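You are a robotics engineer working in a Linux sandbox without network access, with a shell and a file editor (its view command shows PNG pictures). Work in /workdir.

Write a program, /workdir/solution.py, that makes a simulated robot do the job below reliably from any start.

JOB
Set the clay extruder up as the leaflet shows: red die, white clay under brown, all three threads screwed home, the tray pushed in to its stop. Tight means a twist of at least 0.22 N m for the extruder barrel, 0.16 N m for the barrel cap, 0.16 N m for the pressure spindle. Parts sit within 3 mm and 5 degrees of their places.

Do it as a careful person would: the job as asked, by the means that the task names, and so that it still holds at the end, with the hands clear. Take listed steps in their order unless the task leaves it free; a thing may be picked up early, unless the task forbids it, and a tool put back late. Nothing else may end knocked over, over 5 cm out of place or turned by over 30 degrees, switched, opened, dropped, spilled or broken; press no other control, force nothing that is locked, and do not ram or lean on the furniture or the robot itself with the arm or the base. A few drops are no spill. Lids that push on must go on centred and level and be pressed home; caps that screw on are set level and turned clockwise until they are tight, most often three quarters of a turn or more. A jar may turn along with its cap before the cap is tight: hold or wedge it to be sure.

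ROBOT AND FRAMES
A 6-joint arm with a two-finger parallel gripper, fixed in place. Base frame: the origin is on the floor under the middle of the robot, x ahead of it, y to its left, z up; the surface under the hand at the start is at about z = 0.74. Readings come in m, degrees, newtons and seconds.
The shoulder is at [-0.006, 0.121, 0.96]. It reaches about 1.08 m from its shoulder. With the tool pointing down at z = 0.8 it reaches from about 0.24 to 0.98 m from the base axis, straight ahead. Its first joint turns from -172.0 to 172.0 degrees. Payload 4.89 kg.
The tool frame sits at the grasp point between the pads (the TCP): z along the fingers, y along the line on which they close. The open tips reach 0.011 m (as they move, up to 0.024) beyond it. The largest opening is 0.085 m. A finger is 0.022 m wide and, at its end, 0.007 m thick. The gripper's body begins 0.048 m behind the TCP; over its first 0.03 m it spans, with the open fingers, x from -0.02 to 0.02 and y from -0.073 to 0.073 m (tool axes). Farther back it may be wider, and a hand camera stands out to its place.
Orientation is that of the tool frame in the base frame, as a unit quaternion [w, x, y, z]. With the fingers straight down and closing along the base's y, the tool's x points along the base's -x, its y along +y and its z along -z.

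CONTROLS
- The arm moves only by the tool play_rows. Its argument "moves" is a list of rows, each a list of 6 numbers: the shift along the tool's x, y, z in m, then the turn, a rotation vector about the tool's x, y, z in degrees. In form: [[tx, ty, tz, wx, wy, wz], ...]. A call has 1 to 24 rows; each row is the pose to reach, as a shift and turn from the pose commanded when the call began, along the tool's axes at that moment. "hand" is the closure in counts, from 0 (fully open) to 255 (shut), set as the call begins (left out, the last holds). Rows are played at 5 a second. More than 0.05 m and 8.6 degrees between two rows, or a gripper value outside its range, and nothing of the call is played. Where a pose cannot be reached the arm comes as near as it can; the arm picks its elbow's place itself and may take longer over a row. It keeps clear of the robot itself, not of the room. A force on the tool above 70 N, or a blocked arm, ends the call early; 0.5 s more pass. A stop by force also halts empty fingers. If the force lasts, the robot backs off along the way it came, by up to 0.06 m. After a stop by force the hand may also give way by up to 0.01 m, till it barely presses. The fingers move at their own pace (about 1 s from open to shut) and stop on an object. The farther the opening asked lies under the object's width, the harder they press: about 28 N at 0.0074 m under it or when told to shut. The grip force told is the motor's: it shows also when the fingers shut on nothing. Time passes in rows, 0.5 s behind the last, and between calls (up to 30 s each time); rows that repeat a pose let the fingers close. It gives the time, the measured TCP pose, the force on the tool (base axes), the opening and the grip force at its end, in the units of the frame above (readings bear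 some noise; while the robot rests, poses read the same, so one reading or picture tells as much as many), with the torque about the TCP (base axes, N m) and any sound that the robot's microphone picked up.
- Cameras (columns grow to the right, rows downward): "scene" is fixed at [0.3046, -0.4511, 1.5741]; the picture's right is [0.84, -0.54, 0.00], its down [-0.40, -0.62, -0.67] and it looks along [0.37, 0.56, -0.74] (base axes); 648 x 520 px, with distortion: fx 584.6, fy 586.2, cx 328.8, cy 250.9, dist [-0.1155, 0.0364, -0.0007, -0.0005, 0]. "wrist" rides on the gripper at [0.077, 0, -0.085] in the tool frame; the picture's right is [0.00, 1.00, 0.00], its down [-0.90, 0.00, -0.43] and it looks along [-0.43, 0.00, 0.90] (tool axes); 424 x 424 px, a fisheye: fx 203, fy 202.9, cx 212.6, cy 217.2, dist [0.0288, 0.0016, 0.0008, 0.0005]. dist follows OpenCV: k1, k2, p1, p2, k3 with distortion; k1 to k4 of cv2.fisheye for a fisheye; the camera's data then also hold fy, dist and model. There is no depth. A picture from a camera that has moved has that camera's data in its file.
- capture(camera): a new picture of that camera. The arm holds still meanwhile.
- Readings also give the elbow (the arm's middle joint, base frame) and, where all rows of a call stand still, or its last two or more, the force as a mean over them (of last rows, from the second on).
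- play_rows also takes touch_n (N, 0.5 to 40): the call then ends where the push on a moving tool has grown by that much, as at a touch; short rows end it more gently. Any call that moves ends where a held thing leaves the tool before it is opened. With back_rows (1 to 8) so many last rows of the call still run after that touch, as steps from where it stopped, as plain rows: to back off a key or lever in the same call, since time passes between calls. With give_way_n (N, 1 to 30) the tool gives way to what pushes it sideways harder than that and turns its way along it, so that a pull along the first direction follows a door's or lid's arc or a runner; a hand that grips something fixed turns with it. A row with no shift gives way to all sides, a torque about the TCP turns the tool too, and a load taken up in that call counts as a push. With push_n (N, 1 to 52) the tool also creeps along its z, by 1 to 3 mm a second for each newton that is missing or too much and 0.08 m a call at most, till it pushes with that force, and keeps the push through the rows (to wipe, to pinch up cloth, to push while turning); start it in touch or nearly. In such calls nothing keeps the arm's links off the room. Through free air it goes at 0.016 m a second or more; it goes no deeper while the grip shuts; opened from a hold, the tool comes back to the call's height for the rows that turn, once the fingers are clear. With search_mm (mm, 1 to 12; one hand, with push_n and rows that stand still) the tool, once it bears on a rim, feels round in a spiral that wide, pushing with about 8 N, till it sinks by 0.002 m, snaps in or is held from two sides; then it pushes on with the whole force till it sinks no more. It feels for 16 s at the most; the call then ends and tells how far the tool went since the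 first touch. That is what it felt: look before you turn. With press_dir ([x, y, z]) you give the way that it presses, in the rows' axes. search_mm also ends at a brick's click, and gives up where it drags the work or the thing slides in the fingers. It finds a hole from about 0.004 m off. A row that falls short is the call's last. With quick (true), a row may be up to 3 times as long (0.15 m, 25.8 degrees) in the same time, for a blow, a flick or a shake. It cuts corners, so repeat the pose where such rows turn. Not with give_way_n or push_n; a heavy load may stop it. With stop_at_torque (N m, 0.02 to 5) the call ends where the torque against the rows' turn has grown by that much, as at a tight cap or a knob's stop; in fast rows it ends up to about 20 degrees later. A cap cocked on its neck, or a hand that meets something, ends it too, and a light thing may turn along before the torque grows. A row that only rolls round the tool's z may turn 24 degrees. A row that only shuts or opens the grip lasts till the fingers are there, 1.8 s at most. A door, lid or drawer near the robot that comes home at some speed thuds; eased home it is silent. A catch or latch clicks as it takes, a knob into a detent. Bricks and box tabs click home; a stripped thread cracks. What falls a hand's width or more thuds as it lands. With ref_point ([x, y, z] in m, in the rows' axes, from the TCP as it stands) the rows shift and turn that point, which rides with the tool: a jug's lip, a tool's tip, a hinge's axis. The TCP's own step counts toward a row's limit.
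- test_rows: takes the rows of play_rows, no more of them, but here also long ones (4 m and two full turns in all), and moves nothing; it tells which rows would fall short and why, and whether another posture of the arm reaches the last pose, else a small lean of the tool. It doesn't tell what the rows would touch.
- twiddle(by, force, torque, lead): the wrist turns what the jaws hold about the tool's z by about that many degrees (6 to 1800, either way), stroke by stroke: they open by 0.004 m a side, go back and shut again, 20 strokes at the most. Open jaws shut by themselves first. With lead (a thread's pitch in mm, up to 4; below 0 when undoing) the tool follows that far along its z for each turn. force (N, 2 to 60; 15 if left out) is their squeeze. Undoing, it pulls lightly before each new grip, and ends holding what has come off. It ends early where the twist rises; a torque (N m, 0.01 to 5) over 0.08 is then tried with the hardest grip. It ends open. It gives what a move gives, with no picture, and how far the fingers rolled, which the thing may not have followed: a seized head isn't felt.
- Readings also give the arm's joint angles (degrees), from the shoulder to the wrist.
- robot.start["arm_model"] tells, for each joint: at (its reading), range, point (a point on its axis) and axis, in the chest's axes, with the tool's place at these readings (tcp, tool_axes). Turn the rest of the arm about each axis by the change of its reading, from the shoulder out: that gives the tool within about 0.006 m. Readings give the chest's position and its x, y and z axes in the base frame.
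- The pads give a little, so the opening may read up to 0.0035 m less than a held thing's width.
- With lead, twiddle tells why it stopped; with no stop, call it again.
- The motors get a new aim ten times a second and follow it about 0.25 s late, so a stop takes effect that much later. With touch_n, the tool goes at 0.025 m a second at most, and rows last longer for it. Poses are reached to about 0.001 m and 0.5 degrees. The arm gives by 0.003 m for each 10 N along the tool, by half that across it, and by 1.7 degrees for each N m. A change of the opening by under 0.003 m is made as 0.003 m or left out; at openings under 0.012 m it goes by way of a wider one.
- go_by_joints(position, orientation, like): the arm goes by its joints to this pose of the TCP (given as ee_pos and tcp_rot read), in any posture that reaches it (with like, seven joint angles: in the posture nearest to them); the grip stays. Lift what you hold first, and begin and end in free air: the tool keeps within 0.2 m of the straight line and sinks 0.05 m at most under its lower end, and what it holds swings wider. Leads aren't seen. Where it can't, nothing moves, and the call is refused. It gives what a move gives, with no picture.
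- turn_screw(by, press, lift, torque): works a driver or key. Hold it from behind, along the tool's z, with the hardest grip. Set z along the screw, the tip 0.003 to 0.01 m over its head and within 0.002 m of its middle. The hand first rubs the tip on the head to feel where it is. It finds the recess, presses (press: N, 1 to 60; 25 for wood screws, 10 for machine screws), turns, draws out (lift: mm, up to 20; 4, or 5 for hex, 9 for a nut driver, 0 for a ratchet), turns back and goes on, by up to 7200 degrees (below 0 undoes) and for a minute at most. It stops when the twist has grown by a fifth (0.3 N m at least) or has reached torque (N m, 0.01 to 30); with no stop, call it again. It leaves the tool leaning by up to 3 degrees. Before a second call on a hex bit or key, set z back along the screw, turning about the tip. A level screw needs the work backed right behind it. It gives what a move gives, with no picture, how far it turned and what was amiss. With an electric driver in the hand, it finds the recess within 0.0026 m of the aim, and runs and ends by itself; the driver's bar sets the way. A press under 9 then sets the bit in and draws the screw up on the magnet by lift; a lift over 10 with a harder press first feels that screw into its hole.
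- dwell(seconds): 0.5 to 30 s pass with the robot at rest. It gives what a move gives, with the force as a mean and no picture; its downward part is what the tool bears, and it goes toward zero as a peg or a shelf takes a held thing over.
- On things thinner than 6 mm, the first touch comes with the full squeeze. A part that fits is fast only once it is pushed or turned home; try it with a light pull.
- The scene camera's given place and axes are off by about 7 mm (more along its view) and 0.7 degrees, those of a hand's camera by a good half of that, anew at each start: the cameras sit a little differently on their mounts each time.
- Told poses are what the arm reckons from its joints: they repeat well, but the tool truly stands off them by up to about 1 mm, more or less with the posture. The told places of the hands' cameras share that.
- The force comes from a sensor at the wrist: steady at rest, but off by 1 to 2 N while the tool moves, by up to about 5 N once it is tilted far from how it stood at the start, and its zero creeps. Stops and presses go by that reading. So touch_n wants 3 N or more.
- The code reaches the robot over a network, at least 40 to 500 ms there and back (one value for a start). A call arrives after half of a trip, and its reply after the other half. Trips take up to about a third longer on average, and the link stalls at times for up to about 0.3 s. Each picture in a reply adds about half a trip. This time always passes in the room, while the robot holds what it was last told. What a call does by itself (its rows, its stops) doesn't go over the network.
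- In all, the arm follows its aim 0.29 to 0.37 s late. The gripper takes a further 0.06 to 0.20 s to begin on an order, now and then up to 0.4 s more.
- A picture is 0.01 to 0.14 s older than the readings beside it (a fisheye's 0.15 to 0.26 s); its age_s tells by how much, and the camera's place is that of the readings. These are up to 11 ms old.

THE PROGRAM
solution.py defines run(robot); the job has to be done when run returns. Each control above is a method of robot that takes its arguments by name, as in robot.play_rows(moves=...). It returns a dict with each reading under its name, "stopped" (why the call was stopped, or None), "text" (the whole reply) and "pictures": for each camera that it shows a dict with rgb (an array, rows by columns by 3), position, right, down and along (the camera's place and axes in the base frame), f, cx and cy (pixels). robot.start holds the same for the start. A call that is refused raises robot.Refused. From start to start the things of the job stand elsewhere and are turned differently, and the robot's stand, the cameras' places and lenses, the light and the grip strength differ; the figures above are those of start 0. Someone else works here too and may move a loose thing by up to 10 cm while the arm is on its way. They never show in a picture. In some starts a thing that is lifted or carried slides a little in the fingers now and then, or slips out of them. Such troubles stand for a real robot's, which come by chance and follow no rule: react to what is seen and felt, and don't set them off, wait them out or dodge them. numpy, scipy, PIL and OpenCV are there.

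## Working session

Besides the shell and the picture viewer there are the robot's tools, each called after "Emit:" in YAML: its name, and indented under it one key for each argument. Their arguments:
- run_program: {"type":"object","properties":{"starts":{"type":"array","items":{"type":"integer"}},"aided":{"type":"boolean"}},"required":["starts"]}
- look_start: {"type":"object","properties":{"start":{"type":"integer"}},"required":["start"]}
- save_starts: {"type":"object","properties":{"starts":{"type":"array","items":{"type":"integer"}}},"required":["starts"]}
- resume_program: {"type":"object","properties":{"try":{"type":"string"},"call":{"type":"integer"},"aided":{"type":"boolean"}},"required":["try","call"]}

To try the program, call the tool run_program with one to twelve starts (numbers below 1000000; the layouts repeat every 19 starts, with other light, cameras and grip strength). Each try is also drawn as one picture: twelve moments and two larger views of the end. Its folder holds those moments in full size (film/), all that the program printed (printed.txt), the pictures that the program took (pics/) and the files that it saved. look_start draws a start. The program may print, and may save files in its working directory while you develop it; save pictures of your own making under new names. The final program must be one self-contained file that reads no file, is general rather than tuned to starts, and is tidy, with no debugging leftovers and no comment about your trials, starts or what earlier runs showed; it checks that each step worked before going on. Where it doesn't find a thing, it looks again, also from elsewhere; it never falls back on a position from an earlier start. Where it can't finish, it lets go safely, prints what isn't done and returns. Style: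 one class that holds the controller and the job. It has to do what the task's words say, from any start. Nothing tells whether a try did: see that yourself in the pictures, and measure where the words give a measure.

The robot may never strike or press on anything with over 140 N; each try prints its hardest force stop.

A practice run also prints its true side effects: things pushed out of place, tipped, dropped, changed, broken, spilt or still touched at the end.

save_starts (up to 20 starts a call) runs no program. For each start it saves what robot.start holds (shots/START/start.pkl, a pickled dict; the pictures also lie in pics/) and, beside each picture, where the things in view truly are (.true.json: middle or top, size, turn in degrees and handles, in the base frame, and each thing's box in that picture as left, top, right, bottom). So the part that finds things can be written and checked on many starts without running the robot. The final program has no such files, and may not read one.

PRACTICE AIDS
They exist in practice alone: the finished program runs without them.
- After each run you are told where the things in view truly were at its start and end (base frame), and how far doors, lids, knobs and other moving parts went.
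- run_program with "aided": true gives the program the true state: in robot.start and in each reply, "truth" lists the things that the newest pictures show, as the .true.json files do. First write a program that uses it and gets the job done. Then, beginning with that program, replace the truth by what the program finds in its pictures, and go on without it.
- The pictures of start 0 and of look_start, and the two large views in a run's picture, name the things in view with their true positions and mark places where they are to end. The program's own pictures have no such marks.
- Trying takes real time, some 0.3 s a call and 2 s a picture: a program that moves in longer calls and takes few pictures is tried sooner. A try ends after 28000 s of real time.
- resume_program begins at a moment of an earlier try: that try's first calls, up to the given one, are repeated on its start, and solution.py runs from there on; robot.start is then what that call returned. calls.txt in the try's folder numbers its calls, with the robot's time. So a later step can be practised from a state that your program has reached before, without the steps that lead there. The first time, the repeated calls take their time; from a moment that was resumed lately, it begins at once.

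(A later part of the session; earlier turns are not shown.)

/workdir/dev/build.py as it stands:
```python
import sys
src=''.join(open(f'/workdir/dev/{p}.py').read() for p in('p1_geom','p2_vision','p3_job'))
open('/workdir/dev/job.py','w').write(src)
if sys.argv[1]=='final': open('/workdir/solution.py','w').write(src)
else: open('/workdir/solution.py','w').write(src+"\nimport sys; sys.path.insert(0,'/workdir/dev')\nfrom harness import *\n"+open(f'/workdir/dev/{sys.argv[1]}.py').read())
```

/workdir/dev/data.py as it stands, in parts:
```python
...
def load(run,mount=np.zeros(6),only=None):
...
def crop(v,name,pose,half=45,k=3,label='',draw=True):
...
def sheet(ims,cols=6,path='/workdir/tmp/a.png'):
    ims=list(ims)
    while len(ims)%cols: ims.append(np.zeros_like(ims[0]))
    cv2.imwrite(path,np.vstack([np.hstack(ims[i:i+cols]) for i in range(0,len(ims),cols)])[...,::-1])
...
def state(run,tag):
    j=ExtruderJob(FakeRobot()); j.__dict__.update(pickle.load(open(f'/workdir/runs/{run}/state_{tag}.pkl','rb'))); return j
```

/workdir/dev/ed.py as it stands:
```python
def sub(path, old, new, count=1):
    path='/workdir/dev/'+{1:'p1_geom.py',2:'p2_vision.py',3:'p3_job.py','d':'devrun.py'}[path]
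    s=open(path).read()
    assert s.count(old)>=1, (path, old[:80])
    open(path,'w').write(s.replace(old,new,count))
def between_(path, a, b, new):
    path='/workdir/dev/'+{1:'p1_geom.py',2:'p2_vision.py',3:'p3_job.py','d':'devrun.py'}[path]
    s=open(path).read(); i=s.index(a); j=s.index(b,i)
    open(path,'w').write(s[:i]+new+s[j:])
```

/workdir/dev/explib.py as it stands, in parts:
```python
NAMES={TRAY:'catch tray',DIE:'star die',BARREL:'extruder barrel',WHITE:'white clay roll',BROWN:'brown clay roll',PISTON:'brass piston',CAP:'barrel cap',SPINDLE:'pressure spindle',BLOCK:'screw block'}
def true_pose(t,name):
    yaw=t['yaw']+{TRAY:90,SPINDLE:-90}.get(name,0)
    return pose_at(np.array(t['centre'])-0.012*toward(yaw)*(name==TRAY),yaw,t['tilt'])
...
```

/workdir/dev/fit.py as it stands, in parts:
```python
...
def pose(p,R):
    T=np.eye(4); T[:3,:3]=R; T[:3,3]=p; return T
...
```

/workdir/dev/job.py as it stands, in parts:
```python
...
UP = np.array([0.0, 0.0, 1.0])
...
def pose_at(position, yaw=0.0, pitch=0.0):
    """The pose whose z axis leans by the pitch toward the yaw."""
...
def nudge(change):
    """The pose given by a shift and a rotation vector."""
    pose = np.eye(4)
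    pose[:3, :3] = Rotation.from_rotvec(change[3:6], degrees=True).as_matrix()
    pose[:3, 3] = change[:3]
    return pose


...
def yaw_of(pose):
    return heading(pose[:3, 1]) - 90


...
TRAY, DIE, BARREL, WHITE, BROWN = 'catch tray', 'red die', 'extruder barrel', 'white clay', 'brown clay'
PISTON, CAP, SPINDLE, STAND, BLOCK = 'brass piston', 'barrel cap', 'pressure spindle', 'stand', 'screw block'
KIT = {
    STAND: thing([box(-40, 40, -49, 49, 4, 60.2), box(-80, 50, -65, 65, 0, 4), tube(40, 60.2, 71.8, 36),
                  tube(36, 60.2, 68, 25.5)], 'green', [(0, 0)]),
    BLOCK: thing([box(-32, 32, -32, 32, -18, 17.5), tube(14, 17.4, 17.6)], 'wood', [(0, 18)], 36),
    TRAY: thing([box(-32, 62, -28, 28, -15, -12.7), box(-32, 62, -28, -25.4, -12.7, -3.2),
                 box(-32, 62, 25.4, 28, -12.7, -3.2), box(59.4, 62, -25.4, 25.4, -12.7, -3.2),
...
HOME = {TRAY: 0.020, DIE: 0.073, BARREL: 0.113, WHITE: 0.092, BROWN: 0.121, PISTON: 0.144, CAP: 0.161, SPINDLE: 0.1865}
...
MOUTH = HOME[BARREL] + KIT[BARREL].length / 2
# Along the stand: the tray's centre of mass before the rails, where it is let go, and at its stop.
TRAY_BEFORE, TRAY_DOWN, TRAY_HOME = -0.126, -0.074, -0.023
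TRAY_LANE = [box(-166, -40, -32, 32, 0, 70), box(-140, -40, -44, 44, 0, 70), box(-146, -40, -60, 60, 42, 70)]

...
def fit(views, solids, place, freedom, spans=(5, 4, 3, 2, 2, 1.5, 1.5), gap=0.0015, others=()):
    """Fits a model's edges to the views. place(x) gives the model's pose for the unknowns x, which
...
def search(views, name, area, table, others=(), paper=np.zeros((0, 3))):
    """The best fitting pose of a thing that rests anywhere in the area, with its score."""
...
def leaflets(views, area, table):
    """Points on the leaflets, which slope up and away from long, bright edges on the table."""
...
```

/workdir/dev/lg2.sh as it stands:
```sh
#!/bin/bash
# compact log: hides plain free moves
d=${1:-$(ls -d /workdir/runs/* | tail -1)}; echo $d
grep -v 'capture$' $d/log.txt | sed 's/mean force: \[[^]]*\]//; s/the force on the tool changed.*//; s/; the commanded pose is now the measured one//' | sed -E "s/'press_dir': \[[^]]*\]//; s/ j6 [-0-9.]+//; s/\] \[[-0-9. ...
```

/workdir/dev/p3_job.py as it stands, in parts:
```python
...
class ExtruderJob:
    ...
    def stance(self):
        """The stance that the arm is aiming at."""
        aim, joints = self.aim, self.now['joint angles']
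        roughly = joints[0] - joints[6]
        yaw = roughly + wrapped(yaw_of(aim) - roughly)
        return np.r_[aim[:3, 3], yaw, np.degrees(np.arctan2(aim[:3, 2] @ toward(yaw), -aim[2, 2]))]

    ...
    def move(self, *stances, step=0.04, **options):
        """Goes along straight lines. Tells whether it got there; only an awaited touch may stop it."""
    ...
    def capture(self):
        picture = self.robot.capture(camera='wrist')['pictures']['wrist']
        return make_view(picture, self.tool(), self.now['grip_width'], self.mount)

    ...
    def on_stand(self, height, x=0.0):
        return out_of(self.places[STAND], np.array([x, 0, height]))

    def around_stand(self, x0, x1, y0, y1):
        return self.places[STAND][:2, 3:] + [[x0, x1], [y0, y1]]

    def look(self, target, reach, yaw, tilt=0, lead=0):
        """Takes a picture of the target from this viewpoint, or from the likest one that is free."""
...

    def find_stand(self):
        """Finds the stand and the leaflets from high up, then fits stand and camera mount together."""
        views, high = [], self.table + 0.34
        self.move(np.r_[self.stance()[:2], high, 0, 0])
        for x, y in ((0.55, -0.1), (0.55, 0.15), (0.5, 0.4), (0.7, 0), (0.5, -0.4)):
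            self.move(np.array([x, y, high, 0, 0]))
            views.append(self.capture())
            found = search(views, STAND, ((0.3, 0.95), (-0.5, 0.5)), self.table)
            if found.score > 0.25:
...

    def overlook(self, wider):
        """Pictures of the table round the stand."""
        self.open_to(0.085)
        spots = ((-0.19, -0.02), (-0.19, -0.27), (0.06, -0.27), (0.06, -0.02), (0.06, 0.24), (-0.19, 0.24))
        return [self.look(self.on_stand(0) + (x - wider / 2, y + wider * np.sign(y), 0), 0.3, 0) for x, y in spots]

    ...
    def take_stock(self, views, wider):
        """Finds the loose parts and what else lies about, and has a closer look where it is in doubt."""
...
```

View /workdir/tmp/a.png

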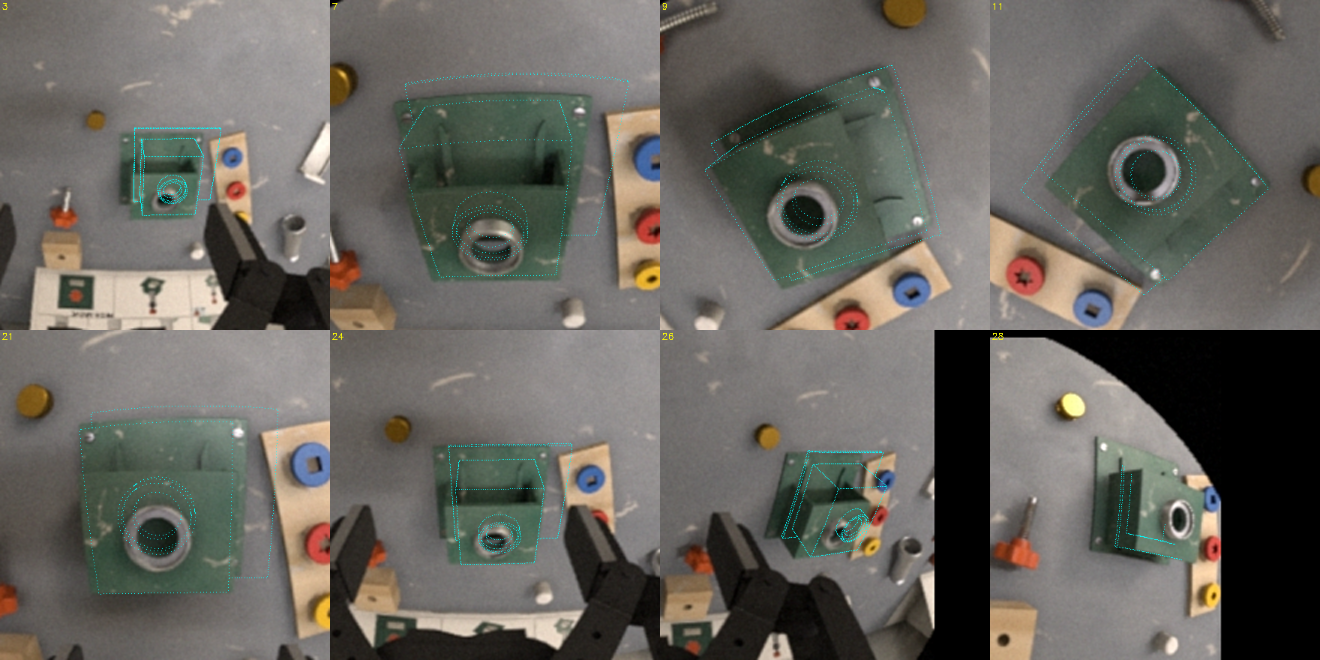

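```bash
cd /workdir/dev && python3 - <<'EOF'
from ed import *
between_(3,"    def find_stand(","    def overlook(",'''    def spot_stand(self):
        """Finds the stand's plate and the leaflets roughly, from high up. Gives the views."""
        views, high = [], self.table + 0.34
        self.move(np.r_[self.stance()[:2], high, 0, 0])
        for x, y in ((0.55, -0.1), (0.55, 0.15), (0.5, 0.4), (0.7, 0), (0.5, -0.4)):
            self.move(np.array([x, y, high, 0, 0]))
            views.append(self.capture())
            found = search(views, STAND, ((0.3, 0.95), (-0.5, 0.5)), self.table)
            if found.score > 0.4:
                break
        if found.score < 0.2:
            raise RuntimeError('the stand is not in sight')
        self.places = {STAND: pose_at([*found.pose[:2, 3], self.table], yaw_of(found.pose))}
        self.paper = leaflets(views, self.around_stand(0.08, 0.4, -0.9, 0.9), self.table)
        return views

    def find_stand(self):
        """Fits the stand and the camera's mount together, whichever way the square plate is turned."""
        views, plate = self.spot_stand(), self.on_stand(0, PLATE)
        close = [self.look(plate + 0.06 * UP, *where, lead=8) for where in (
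            (0.18, 0, 30), (0.18, 70, 15), (0.18, 135, 0), (0.23, 70, -15),
            (0.23, -70, -15), (0.18, -140, 0), (0.18, -70, 15), (0.18, 0, 0))]
        wide = self.overlook(0)

        def place(x):
            for view in views + close + wide:
                view.pose = view.told @ nudge(x[4:])
            return pose_at(plate + x[:3], yaw + x[3]) @ pose_at([-PLATE, 0, 0])

        for yaw in yaw_of(self.places[STAND]) + np.array([0, 90, -90, 180]):
            found = fit(close + wide, KIT[STAND].solids, place, [0.01, 0.01, 0.002, 5] + [0.004] * 3 + [0.4] * 3,
                        spans=(12, 10, 8, 6, 5, 4, 3, 3, 2, 2, 1.5, 1.5), gap=0.0025)
            if found.support > 0.55:
                break
        else:
            raise RuntimeError('the stand does not show clearly')
        self.places[STAND], self.table, self.mount = found.pose, found.pose[2, 3], found.x[4:]
        views += close[-1:] + wide
        self.paper = leaflets(views, self.around_stand(0.08, 0.4, -0.9, 0.9), self.table)
        self.done = [STAND]
        self.take_stock(views, 0)

''')
sub(1,"# Along the stand: the tray's centre of mass before the rails, where it is let go, and at its stop.\nTRAY_BEFORE, TRAY_DOWN, TRAY_HOME = -0.126, -0.074, -0.023\n",
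"# Along the stand: its plate's middle; the tray's centre of mass before the rails, where it is let go, at its stop.\nPLATE, TRAY_BEFORE, TRAY_DOWN, TRAY_HOME = -0.015, -0.126, -0.074, -0.023\n")
EOF
cd .. && python3 dev/build.py e5; export OMP_NUM_THREADS=1; cat > dev/t30.py <<'EOF'
from data import *
ims=[]
def caps(run,pat,k,which=0):
    L=open(f'/workdir/runs/{run}/log.txt').read().split('\n'); i=[n for n,l in enumerate(L) if l.startswith(pat)][which]
    return [int(l.split()[0]) for l in L[:i] if l.endswith('capture')][-k:]
for run,pat,name,k,w in (('022_start16','  load red',DIE,3,0),('022_start16','  onstand red',DIE,1,0),('022_start17','  load red',DIE,3,0),('022_start17','  onstand red',DIE,1,0),('022_start17','  load brass',PISTON,3,0),('022_start17','  inbarrel brass',PISTON,1,0),('022_start17','  load barrel cap',CAP,3,0),('022_start17','  load white',WHITE,1,0)):
    j=state(run,'catchtra')
    for n in caps(run,pat,k,w):
        V,T=load(run,j.mount,[n]); t=T.get(NAMES[name]); P=true_pose(t,name) if t else pose_at(j.on_stand(HOME[name]))
        ims.append(crop(V[0],name,P,45,3,f'{run[-2:]} {n} tilt {t and t["tilt"]}',False))
sheet(ims,4)
EOF
cd dev; python3 t30.py;  ./lg2.sh ../runs/022_start16 | grep "find red" | cut -c1-130
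```

```text
  find red die True [0.87, 0.25] [ 45.  165.   22.5] 0 0 err [-0.5  0.7 -0.6] ang 0
  find red die True [0.83] [ 44.8 164.9  22.5] 0 0 err [-0.7  0.6 -0.6] ang 0
  find red die True [0.0, 0.88, 0.21] [-69.8 167.8   4.5] 0 0 err [-1.3  0.3 -0.6] ang 180
  find red die True [0.87] [-69.7 167.9   4.5] 0 0 err [-1.2  0.4 -0.6] ang 180
```

View /workdir/tmp/a.png

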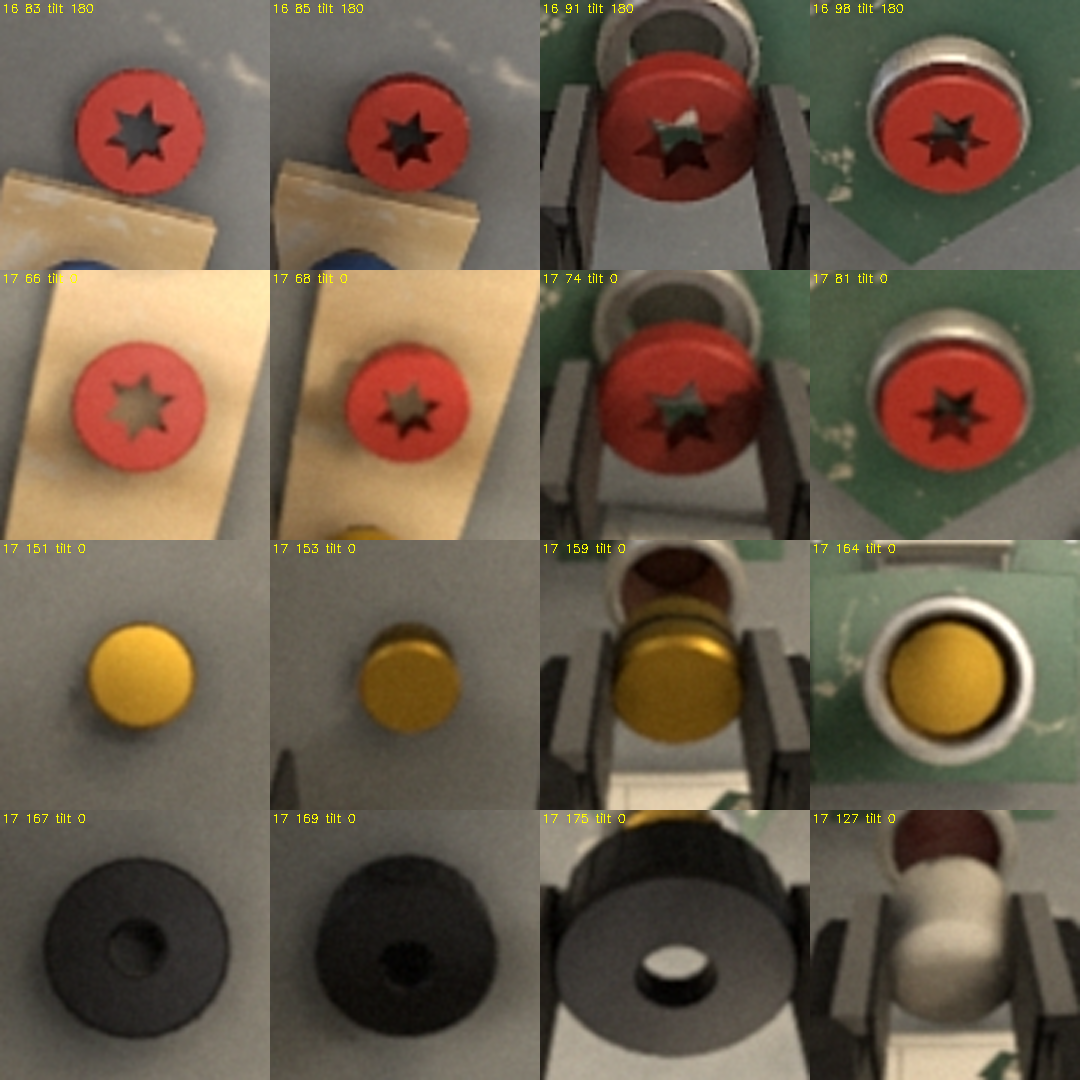

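```bash
cd /workdir; ls; ls runs | tail; wc -l dev/p*.py
```

```text
data
dev
pics
runs
shots
solution.py
start0
summ.py
tmp
021_start12
021_start5
021_start7
021_start9
022_start11
022_start13
022_start14
022_start16
022_start17
022_start18
  253 dev/p1_geom.py
  283 dev/p2_vision.py
  638 dev/p3_job.py
  554 dev/p3_job_v1.py
 1728 total
```

```bash
cd /workdir; cat dev/p1_geom.py; cat dev/build.py
```

```text
"""Sets up the clay extruder in the leaflet's order.

The wrist camera is calibrated on the extruder's stand. Every part is then found by fitting a
simple solid model to the pictures, measured again in the fingers, and put in by touch.
Lengths are in metres (the models' in millimetres), angles in degrees. A pose is a 4 x 4 matrix.
A stance of the hand is [x, y, z, yaw, tilt]: a positive tilt points the fingers toward the yaw.
"""
from contextlib import suppress
from itertools import product
from types import SimpleNamespace as Record

import cv2
import numpy as np
from scipy.spatial import KDTree
from scipy.spatial.transform import Rotation

UP = np.array([0.0, 0.0, 1.0])


# ---------------------------------------------------------------- geometry

def box(x0, x1, y0, y1, z0, z1):
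    return Record(lo=np.array([x0, y0, z0]) / 1000, hi=np.array([x1, y1, z1]) / 1000, radius=0, bore=0, lobes=0)


def tube(diameter, z0, z1, bore=0, lobes=0):
    """lobes: how far six lobes stand out from the mean radius."""
    r = diameter / 2
    return Record(lo=np.array([-r, -r, z0]) / 1000, hi=np.array([r, r, z1]) / 1000,
                  radius=r / 1000, bore=bore / 2000, lobes=lobes / 1000)


def pose_at(position, yaw=0.0, pitch=0.0):
    """The pose whose z axis leans by the pitch toward the yaw."""
    pose = np.eye(4)
    cy, cp = np.cos(np.radians([yaw, pitch]))
    sy, sp = np.sin(np.radians([yaw, pitch]))
    pose[:3, :3] = [[cy * cp, -sy, cy * sp], [sy * cp, cy, sy * sp], [-sp, 0, cp]]
    pose[:3, 3] = position
    return pose


def tool_at(stance):
    return pose_at(stance[:3], stance[3], 180 - stance[4])


def nudge(change):
    """The pose given by a shift and a rotation vector."""
    pose = np.eye(4)
    pose[:3, :3] = Rotation.from_rotvec(change[3:6], degrees=True).as_matrix()
    pose[:3, 3] = change[:3]
    return pose


def change_of(pose):
    return np.r_[pose[:3, 3], Rotation.from_matrix(pose[:3, :3]).as_rotvec(degrees=True)]


def into(pose, points):
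    return (points - pose[:3, 3]) @ pose[:3, :3]


def out_of(pose, points):
    return points @ pose[:3, :3].T + pose[:3, 3]


def heading(vector):
    return np.degrees(np.arctan2(vector[1], vector[0]))


def toward(yaw):
    return np.array([np.cos(np.radians(yaw)), np.sin(np.radians(yaw)), 0.0])


def lean(pose):
    return np.degrees(np.arccos(np.clip(pose[2, 2], -1, 1)))


def wrapped(angle):
    return (angle + 180) % 360 - 180


def shifted(stance, shift):
    return stance + np.r_[shift, 0, 0]


def backed(stance, way):
    """The stance drawn back along the fingers."""
    return shifted(stance, -way * tool_at(stance)[:3, 2])


def yaw_of(pose):
    return heading(pose[:3, 1]) - 90


def stands(pose):
    return abs(pose[2, 2]) > 0.9


def righting(in_hand):
    """The hand's tilt at which a thing that it holds so is upright."""
    return np.degrees(np.arctan2(-in_hand[0, 2], -in_hand[2, 2]))


def between(stances, step, turn):
    """Evenly spaced stances along a path, without its first."""
    way = []
    for a, b in zip(stances, stances[1:]):
        count = int(np.ceil(max(np.linalg.norm((b - a)[:3]) / step, np.linalg.norm((b - a)[3:]) / turn)))
        way += [a + (b - a) * (i + 1) / count for i in range(count)]
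    return way


def filling(solids, gap=0.006):
    """Points that fill the solids."""
    points = []
    for solid in solids:
        axes = [np.linspace(a, b, int((b - a) / gap) + 2) for a, b in zip(solid.lo, solid.hi)]
        grid = np.stack(np.meshgrid(*axes), -1).reshape(-1, 3)
        if solid.radius:
            grid[:, :2] /= np.maximum(np.hypot(grid[:, 0], grid[:, 1]) / solid.radius, 1)[:, None]
        points.append(grid)
    return np.vstack(points)


def distance(solids, points):
    """How far each point lies outside the solids; below zero inside."""
    nearest = np.full(len(points), 1.0)
    for solid in solids:
        beyond = np.maximum(solid.lo - points, points - solid.hi)
        if solid.radius:
            beyond = np.c_[np.hypot(points[:, 0], points[:, 1]) - solid.radius, beyond[:, 2]]
        outside = np.linalg.norm(np.maximum(beyond, 0), axis=1)
        nearest = np.minimum(nearest, outside + np.minimum(beyond.max(1), 0))
    return nearest


def hidden(solids, points, eye, grow=-1e-4):
    """Which points the solids hide from the eye."""
    ray = eye - points
    ray[np.abs(ray) < 1e-9] = 1e-9
    flat = (ray[:, :2] ** 2).sum(1)
    closest = -(points[:, :2] * ray[:, :2]).sum(1) / flat
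    miss = ((points[:, :2] + closest[:, None] * ray[:, :2]) ** 2).sum(1)
    blocked = np.zeros(len(points), bool)
    for solid in solids:
        a, b = (solid.lo - grow - points) / ray, (solid.hi + grow - points) / ray
        enter, leave = np.maximum(np.minimum(a, b).max(1), 0), np.minimum(np.maximum(a, b).min(1), 1)
        if solid.radius:
            half = np.sqrt(np.maximum((solid.radius + grow) ** 2 - miss, 0) / flat)
            enter, leave = np.maximum(enter, closest - half), np.minimum(leave, closest + half)
        if solid.bore:
            half = np.sqrt(np.maximum((solid.bore - grow) ** 2 - miss, 0) / flat)
            leave = np.where((enter > closest - half) & (leave < closest + half), enter, leave)
        blocked |= leave > enter
    return blocked


def outline(solids, eye, gap):
    """Points on the edges and silhouettes that show from the eye, and the edges' directions."""
    points, directions, lines = [], [], []
    for solid in solids:
        if not solid.radius:
            for k, u, v in product(range(3), (solid.lo, solid.hi), (solid.lo, solid.hi)):
                ends = np.array([solid.lo, solid.hi])
                ends[:, k - 1], ends[:, k - 2] = u[k - 1], v[k - 2]
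                lines.append(ends)
            continue
        for radius in {solid.radius, solid.bore} - {0}:
            a = np.linspace(0, 2 * np.pi, max(24, int(2 * np.pi * radius / gap)), endpoint=False)
            ring = np.c_[np.cos(a), np.sin(a), 0 * a] * (radius - solid.lobes * np.cos(6 * a))[:, None]
            along = np.roll(ring, -1, 0) - np.roll(ring, 1, 0)
            ends = np.outer([solid.lo[2], solid.hi[2]], UP)
            points += [ring + end for end in ends]
            directions += [along / np.linalg.norm(along, axis=1)[:, None]] * 2
            if radius == solid.radius < np.hypot(*eye[:2]):
                bearings = wrapped(heading((eye - ring).T) - heading(eye))
                lines += [ring[bearings.argmin()] + ends, ring[bearings.argmax()] + ends]
    for a, b in lines:
        count = int(np.linalg.norm(b - a) / gap + 0.5)
        points.append(a + np.outer((np.arange(count) + 0.5) / max(count, 1), b - a))
        directions.append(np.tile((b - a) / np.linalg.norm(b - a), (count, 1)))
    points, directions = np.vstack(points), np.vstack(directions)
    shown = ~hidden(solids, points, eye)
    return points[shown], directions[shown]


# ---------------------------------------------------------------- the hand and the kit

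LENS = np.array([0.077, 0.0, -0.085])
WRIST = [box(-20, 20, -66, 66, -85, -50), tube(84, -285, -75), box(38, 102, -15, 15, -122, -80),
         box(-58, -38, -16, 16, -132, -88)]


def tip_reach(opening):
    """How far the finger tips reach beyond the TCP: they swing forward as they close."""
    return np.sqrt(0.057 ** 2 - (opening / 2 - 0.006) ** 2) - 0.033


def fingers(opening):
    half, tip = opening * 500, tip_reach(opening) * 1000
    solids = []
    for side in (-1, 1):
        for x, inner, outer, z0, z1 in ((11, half, half + 7, tip - 38, tip),
                                        (7.5, half + 7, half + 15, tip - 40, tip - 13),
                                        (13, half + 2, half + 27, tip - 52, tip - 38),
                                        (19, half + 2, half + 31, -70, tip - 47)):
            solids.append(box(-x, x, *sorted((side * inner, side * outer)), z0, z1))
    return solids


def thing(solids, colour, rests, length=0, width=0, depth=0, holds=()):
    """rests: the (pitch, height of the middle) at which it can lie; length: along its axis;
    width: between the fingers; depth: how far below its top the finger tips take it when it stands;
    holds: the (width, place along its axis) at which they can take it when it lies, the best first."""
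    return Record(solids=solids, points=filling(solids), colour=colour, length=length / 1000,
                  round=bool(solids[0].radius and not solids[0].lobes), width=width / 1000,
                  rests=[(pitch, z / 1000) for pitch, z in rests], depth=depth / 1000,
                  holds=np.array(holds or [(width, 0)]) / 1000)


TRAY, DIE, BARREL, WHITE, BROWN = 'catch tray', 'red die', 'extruder barrel', 'white clay', 'brown clay'
PISTON, CAP, SPINDLE, STAND, BLOCK = 'brass piston', 'barrel cap', 'pressure spindle', 'stand', 'screw block'
KIT = {
    STAND: thing([box(-40, 40, -49, 49, 4, 60.2), box(-80, 50, -65, 65, 0, 4), tube(40, 60.2, 71.8, 36),
                  tube(36, 60.2, 68, 25.5)], 'green', [(0, 0)]),
    BLOCK: thing([box(-32, 32, -32, 32, -18, 17.5), tube(14, 17.4, 17.6)], 'wood', [(0, 18)], 36),
    TRAY: thing([box(-32, 62, -28, 28, -15, -12.7), box(-32, 62, -28, -25.4, -12.7, -3.2),
                 box(-32, 62, 25.4, 28, -12.7, -3.2), box(59.4, 62, -25.4, 25.4, -12.7, -3.2),
                 box(-38, -32, -28, 28, -15, 13.5)], 'white', [(0, 15)], 30, 56, 27),
    DIE: thing([tube(34, -3.6, 3.6)], 'red', [(0, 22.5), (0, 4.5)], 9, 34, 6),
    BARREL: thing([tube(35.8, -32.2, 49.5, 29), tube(50.8, -49.4, -32.2, 41)], 'metal',
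                  [(95, 22), (0, 50)], 100, 36, 30, [(36, 5), (36, 32), (36, -16)]),
    WHITE: thing([tube(25.2, -12.5, 12.5)], 'white', [(0, 14.5), (90, 12.5)], 29, 25, 18),
    BROWN: thing([tube(25.2, -12.5, 12.5)], 'brown', [(0, 14.5), (90, 12.5)], 29, 25, 18),
    PISTON: thing([tube(27, -7.3, 7.3)], 'brass', [(0, 8.5), (90, 13.5)], 17, 27, 10),
    CAP: thing([tube(46.3, -9, 8.7, 13)], 'black', [(0, 10), (90, 23.5)], 20, 47, 17),
    SPINDLE: thing([tube(40.6, 18.3, 33.1, lobes=2.4), tube(15.7, 7.7, 18.3), tube(11.5, -27.7, 7.7),
                    tube(7.5, -34, -27.7)], 'orange', [(90, 21), (72, 15)], 68, 43, 19,
                   [(43, 25.7), (12, -6), (12, -17)]),
}
HANDLE_TOP = filling([box(-36, -34, -24, 24, 13, 13)])

# The parts in the leaflet's order, with the heights of their middles in the finished extruder.
HOME = {TRAY: 0.020, DIE: 0.073, BARREL: 0.113, WHITE: 0.092, BROWN: 0.121, PISTON: 0.144, CAP: 0.161, SPINDLE: 0.1865}
# How far each thread goes in, and the twist that it is given: well over what counts as tight.
THREADS = {BARREL: (0.006, 0.33), CAP: (0.006, 0.26), SPINDLE: (0.012, 0.24)}
PITCH = 0.002
IN_BLOCK = 0.024 * UP
MOUTH = HOME[BARREL] + KIT[BARREL].length / 2
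# Along the stand: its plate's middle; the tray's centre of mass before the rails, where it is let go, at its stop.
PLATE, TRAY_BEFORE, TRAY_DOWN, TRAY_HOME = -0.015, -0.126, -0.074, -0.023
TRAY_LANE = [box(-166, -40, -32, 32, 0, 70), box(-140, -40, -44, 44, 0, 70), box(-146, -40, -60, 60, 42, 70)]
import sys
src=''.join(open(f'/workdir/dev/{p}.py').read() for p in('p1_geom','p2_vision','p3_job'))
open('/workdir/dev/job.py','w').write(src)
if sys.argv[1]=='final': open('/workdir/solution.py','w').write(src)
else: open('/workdir/solution.py','w').write(src+"\nimport sys; sys.path.insert(0,'/workdir/dev')\nfrom harness import *\n"+open(f'/workdir/dev/{sys.argv[1]}.py').read())
```

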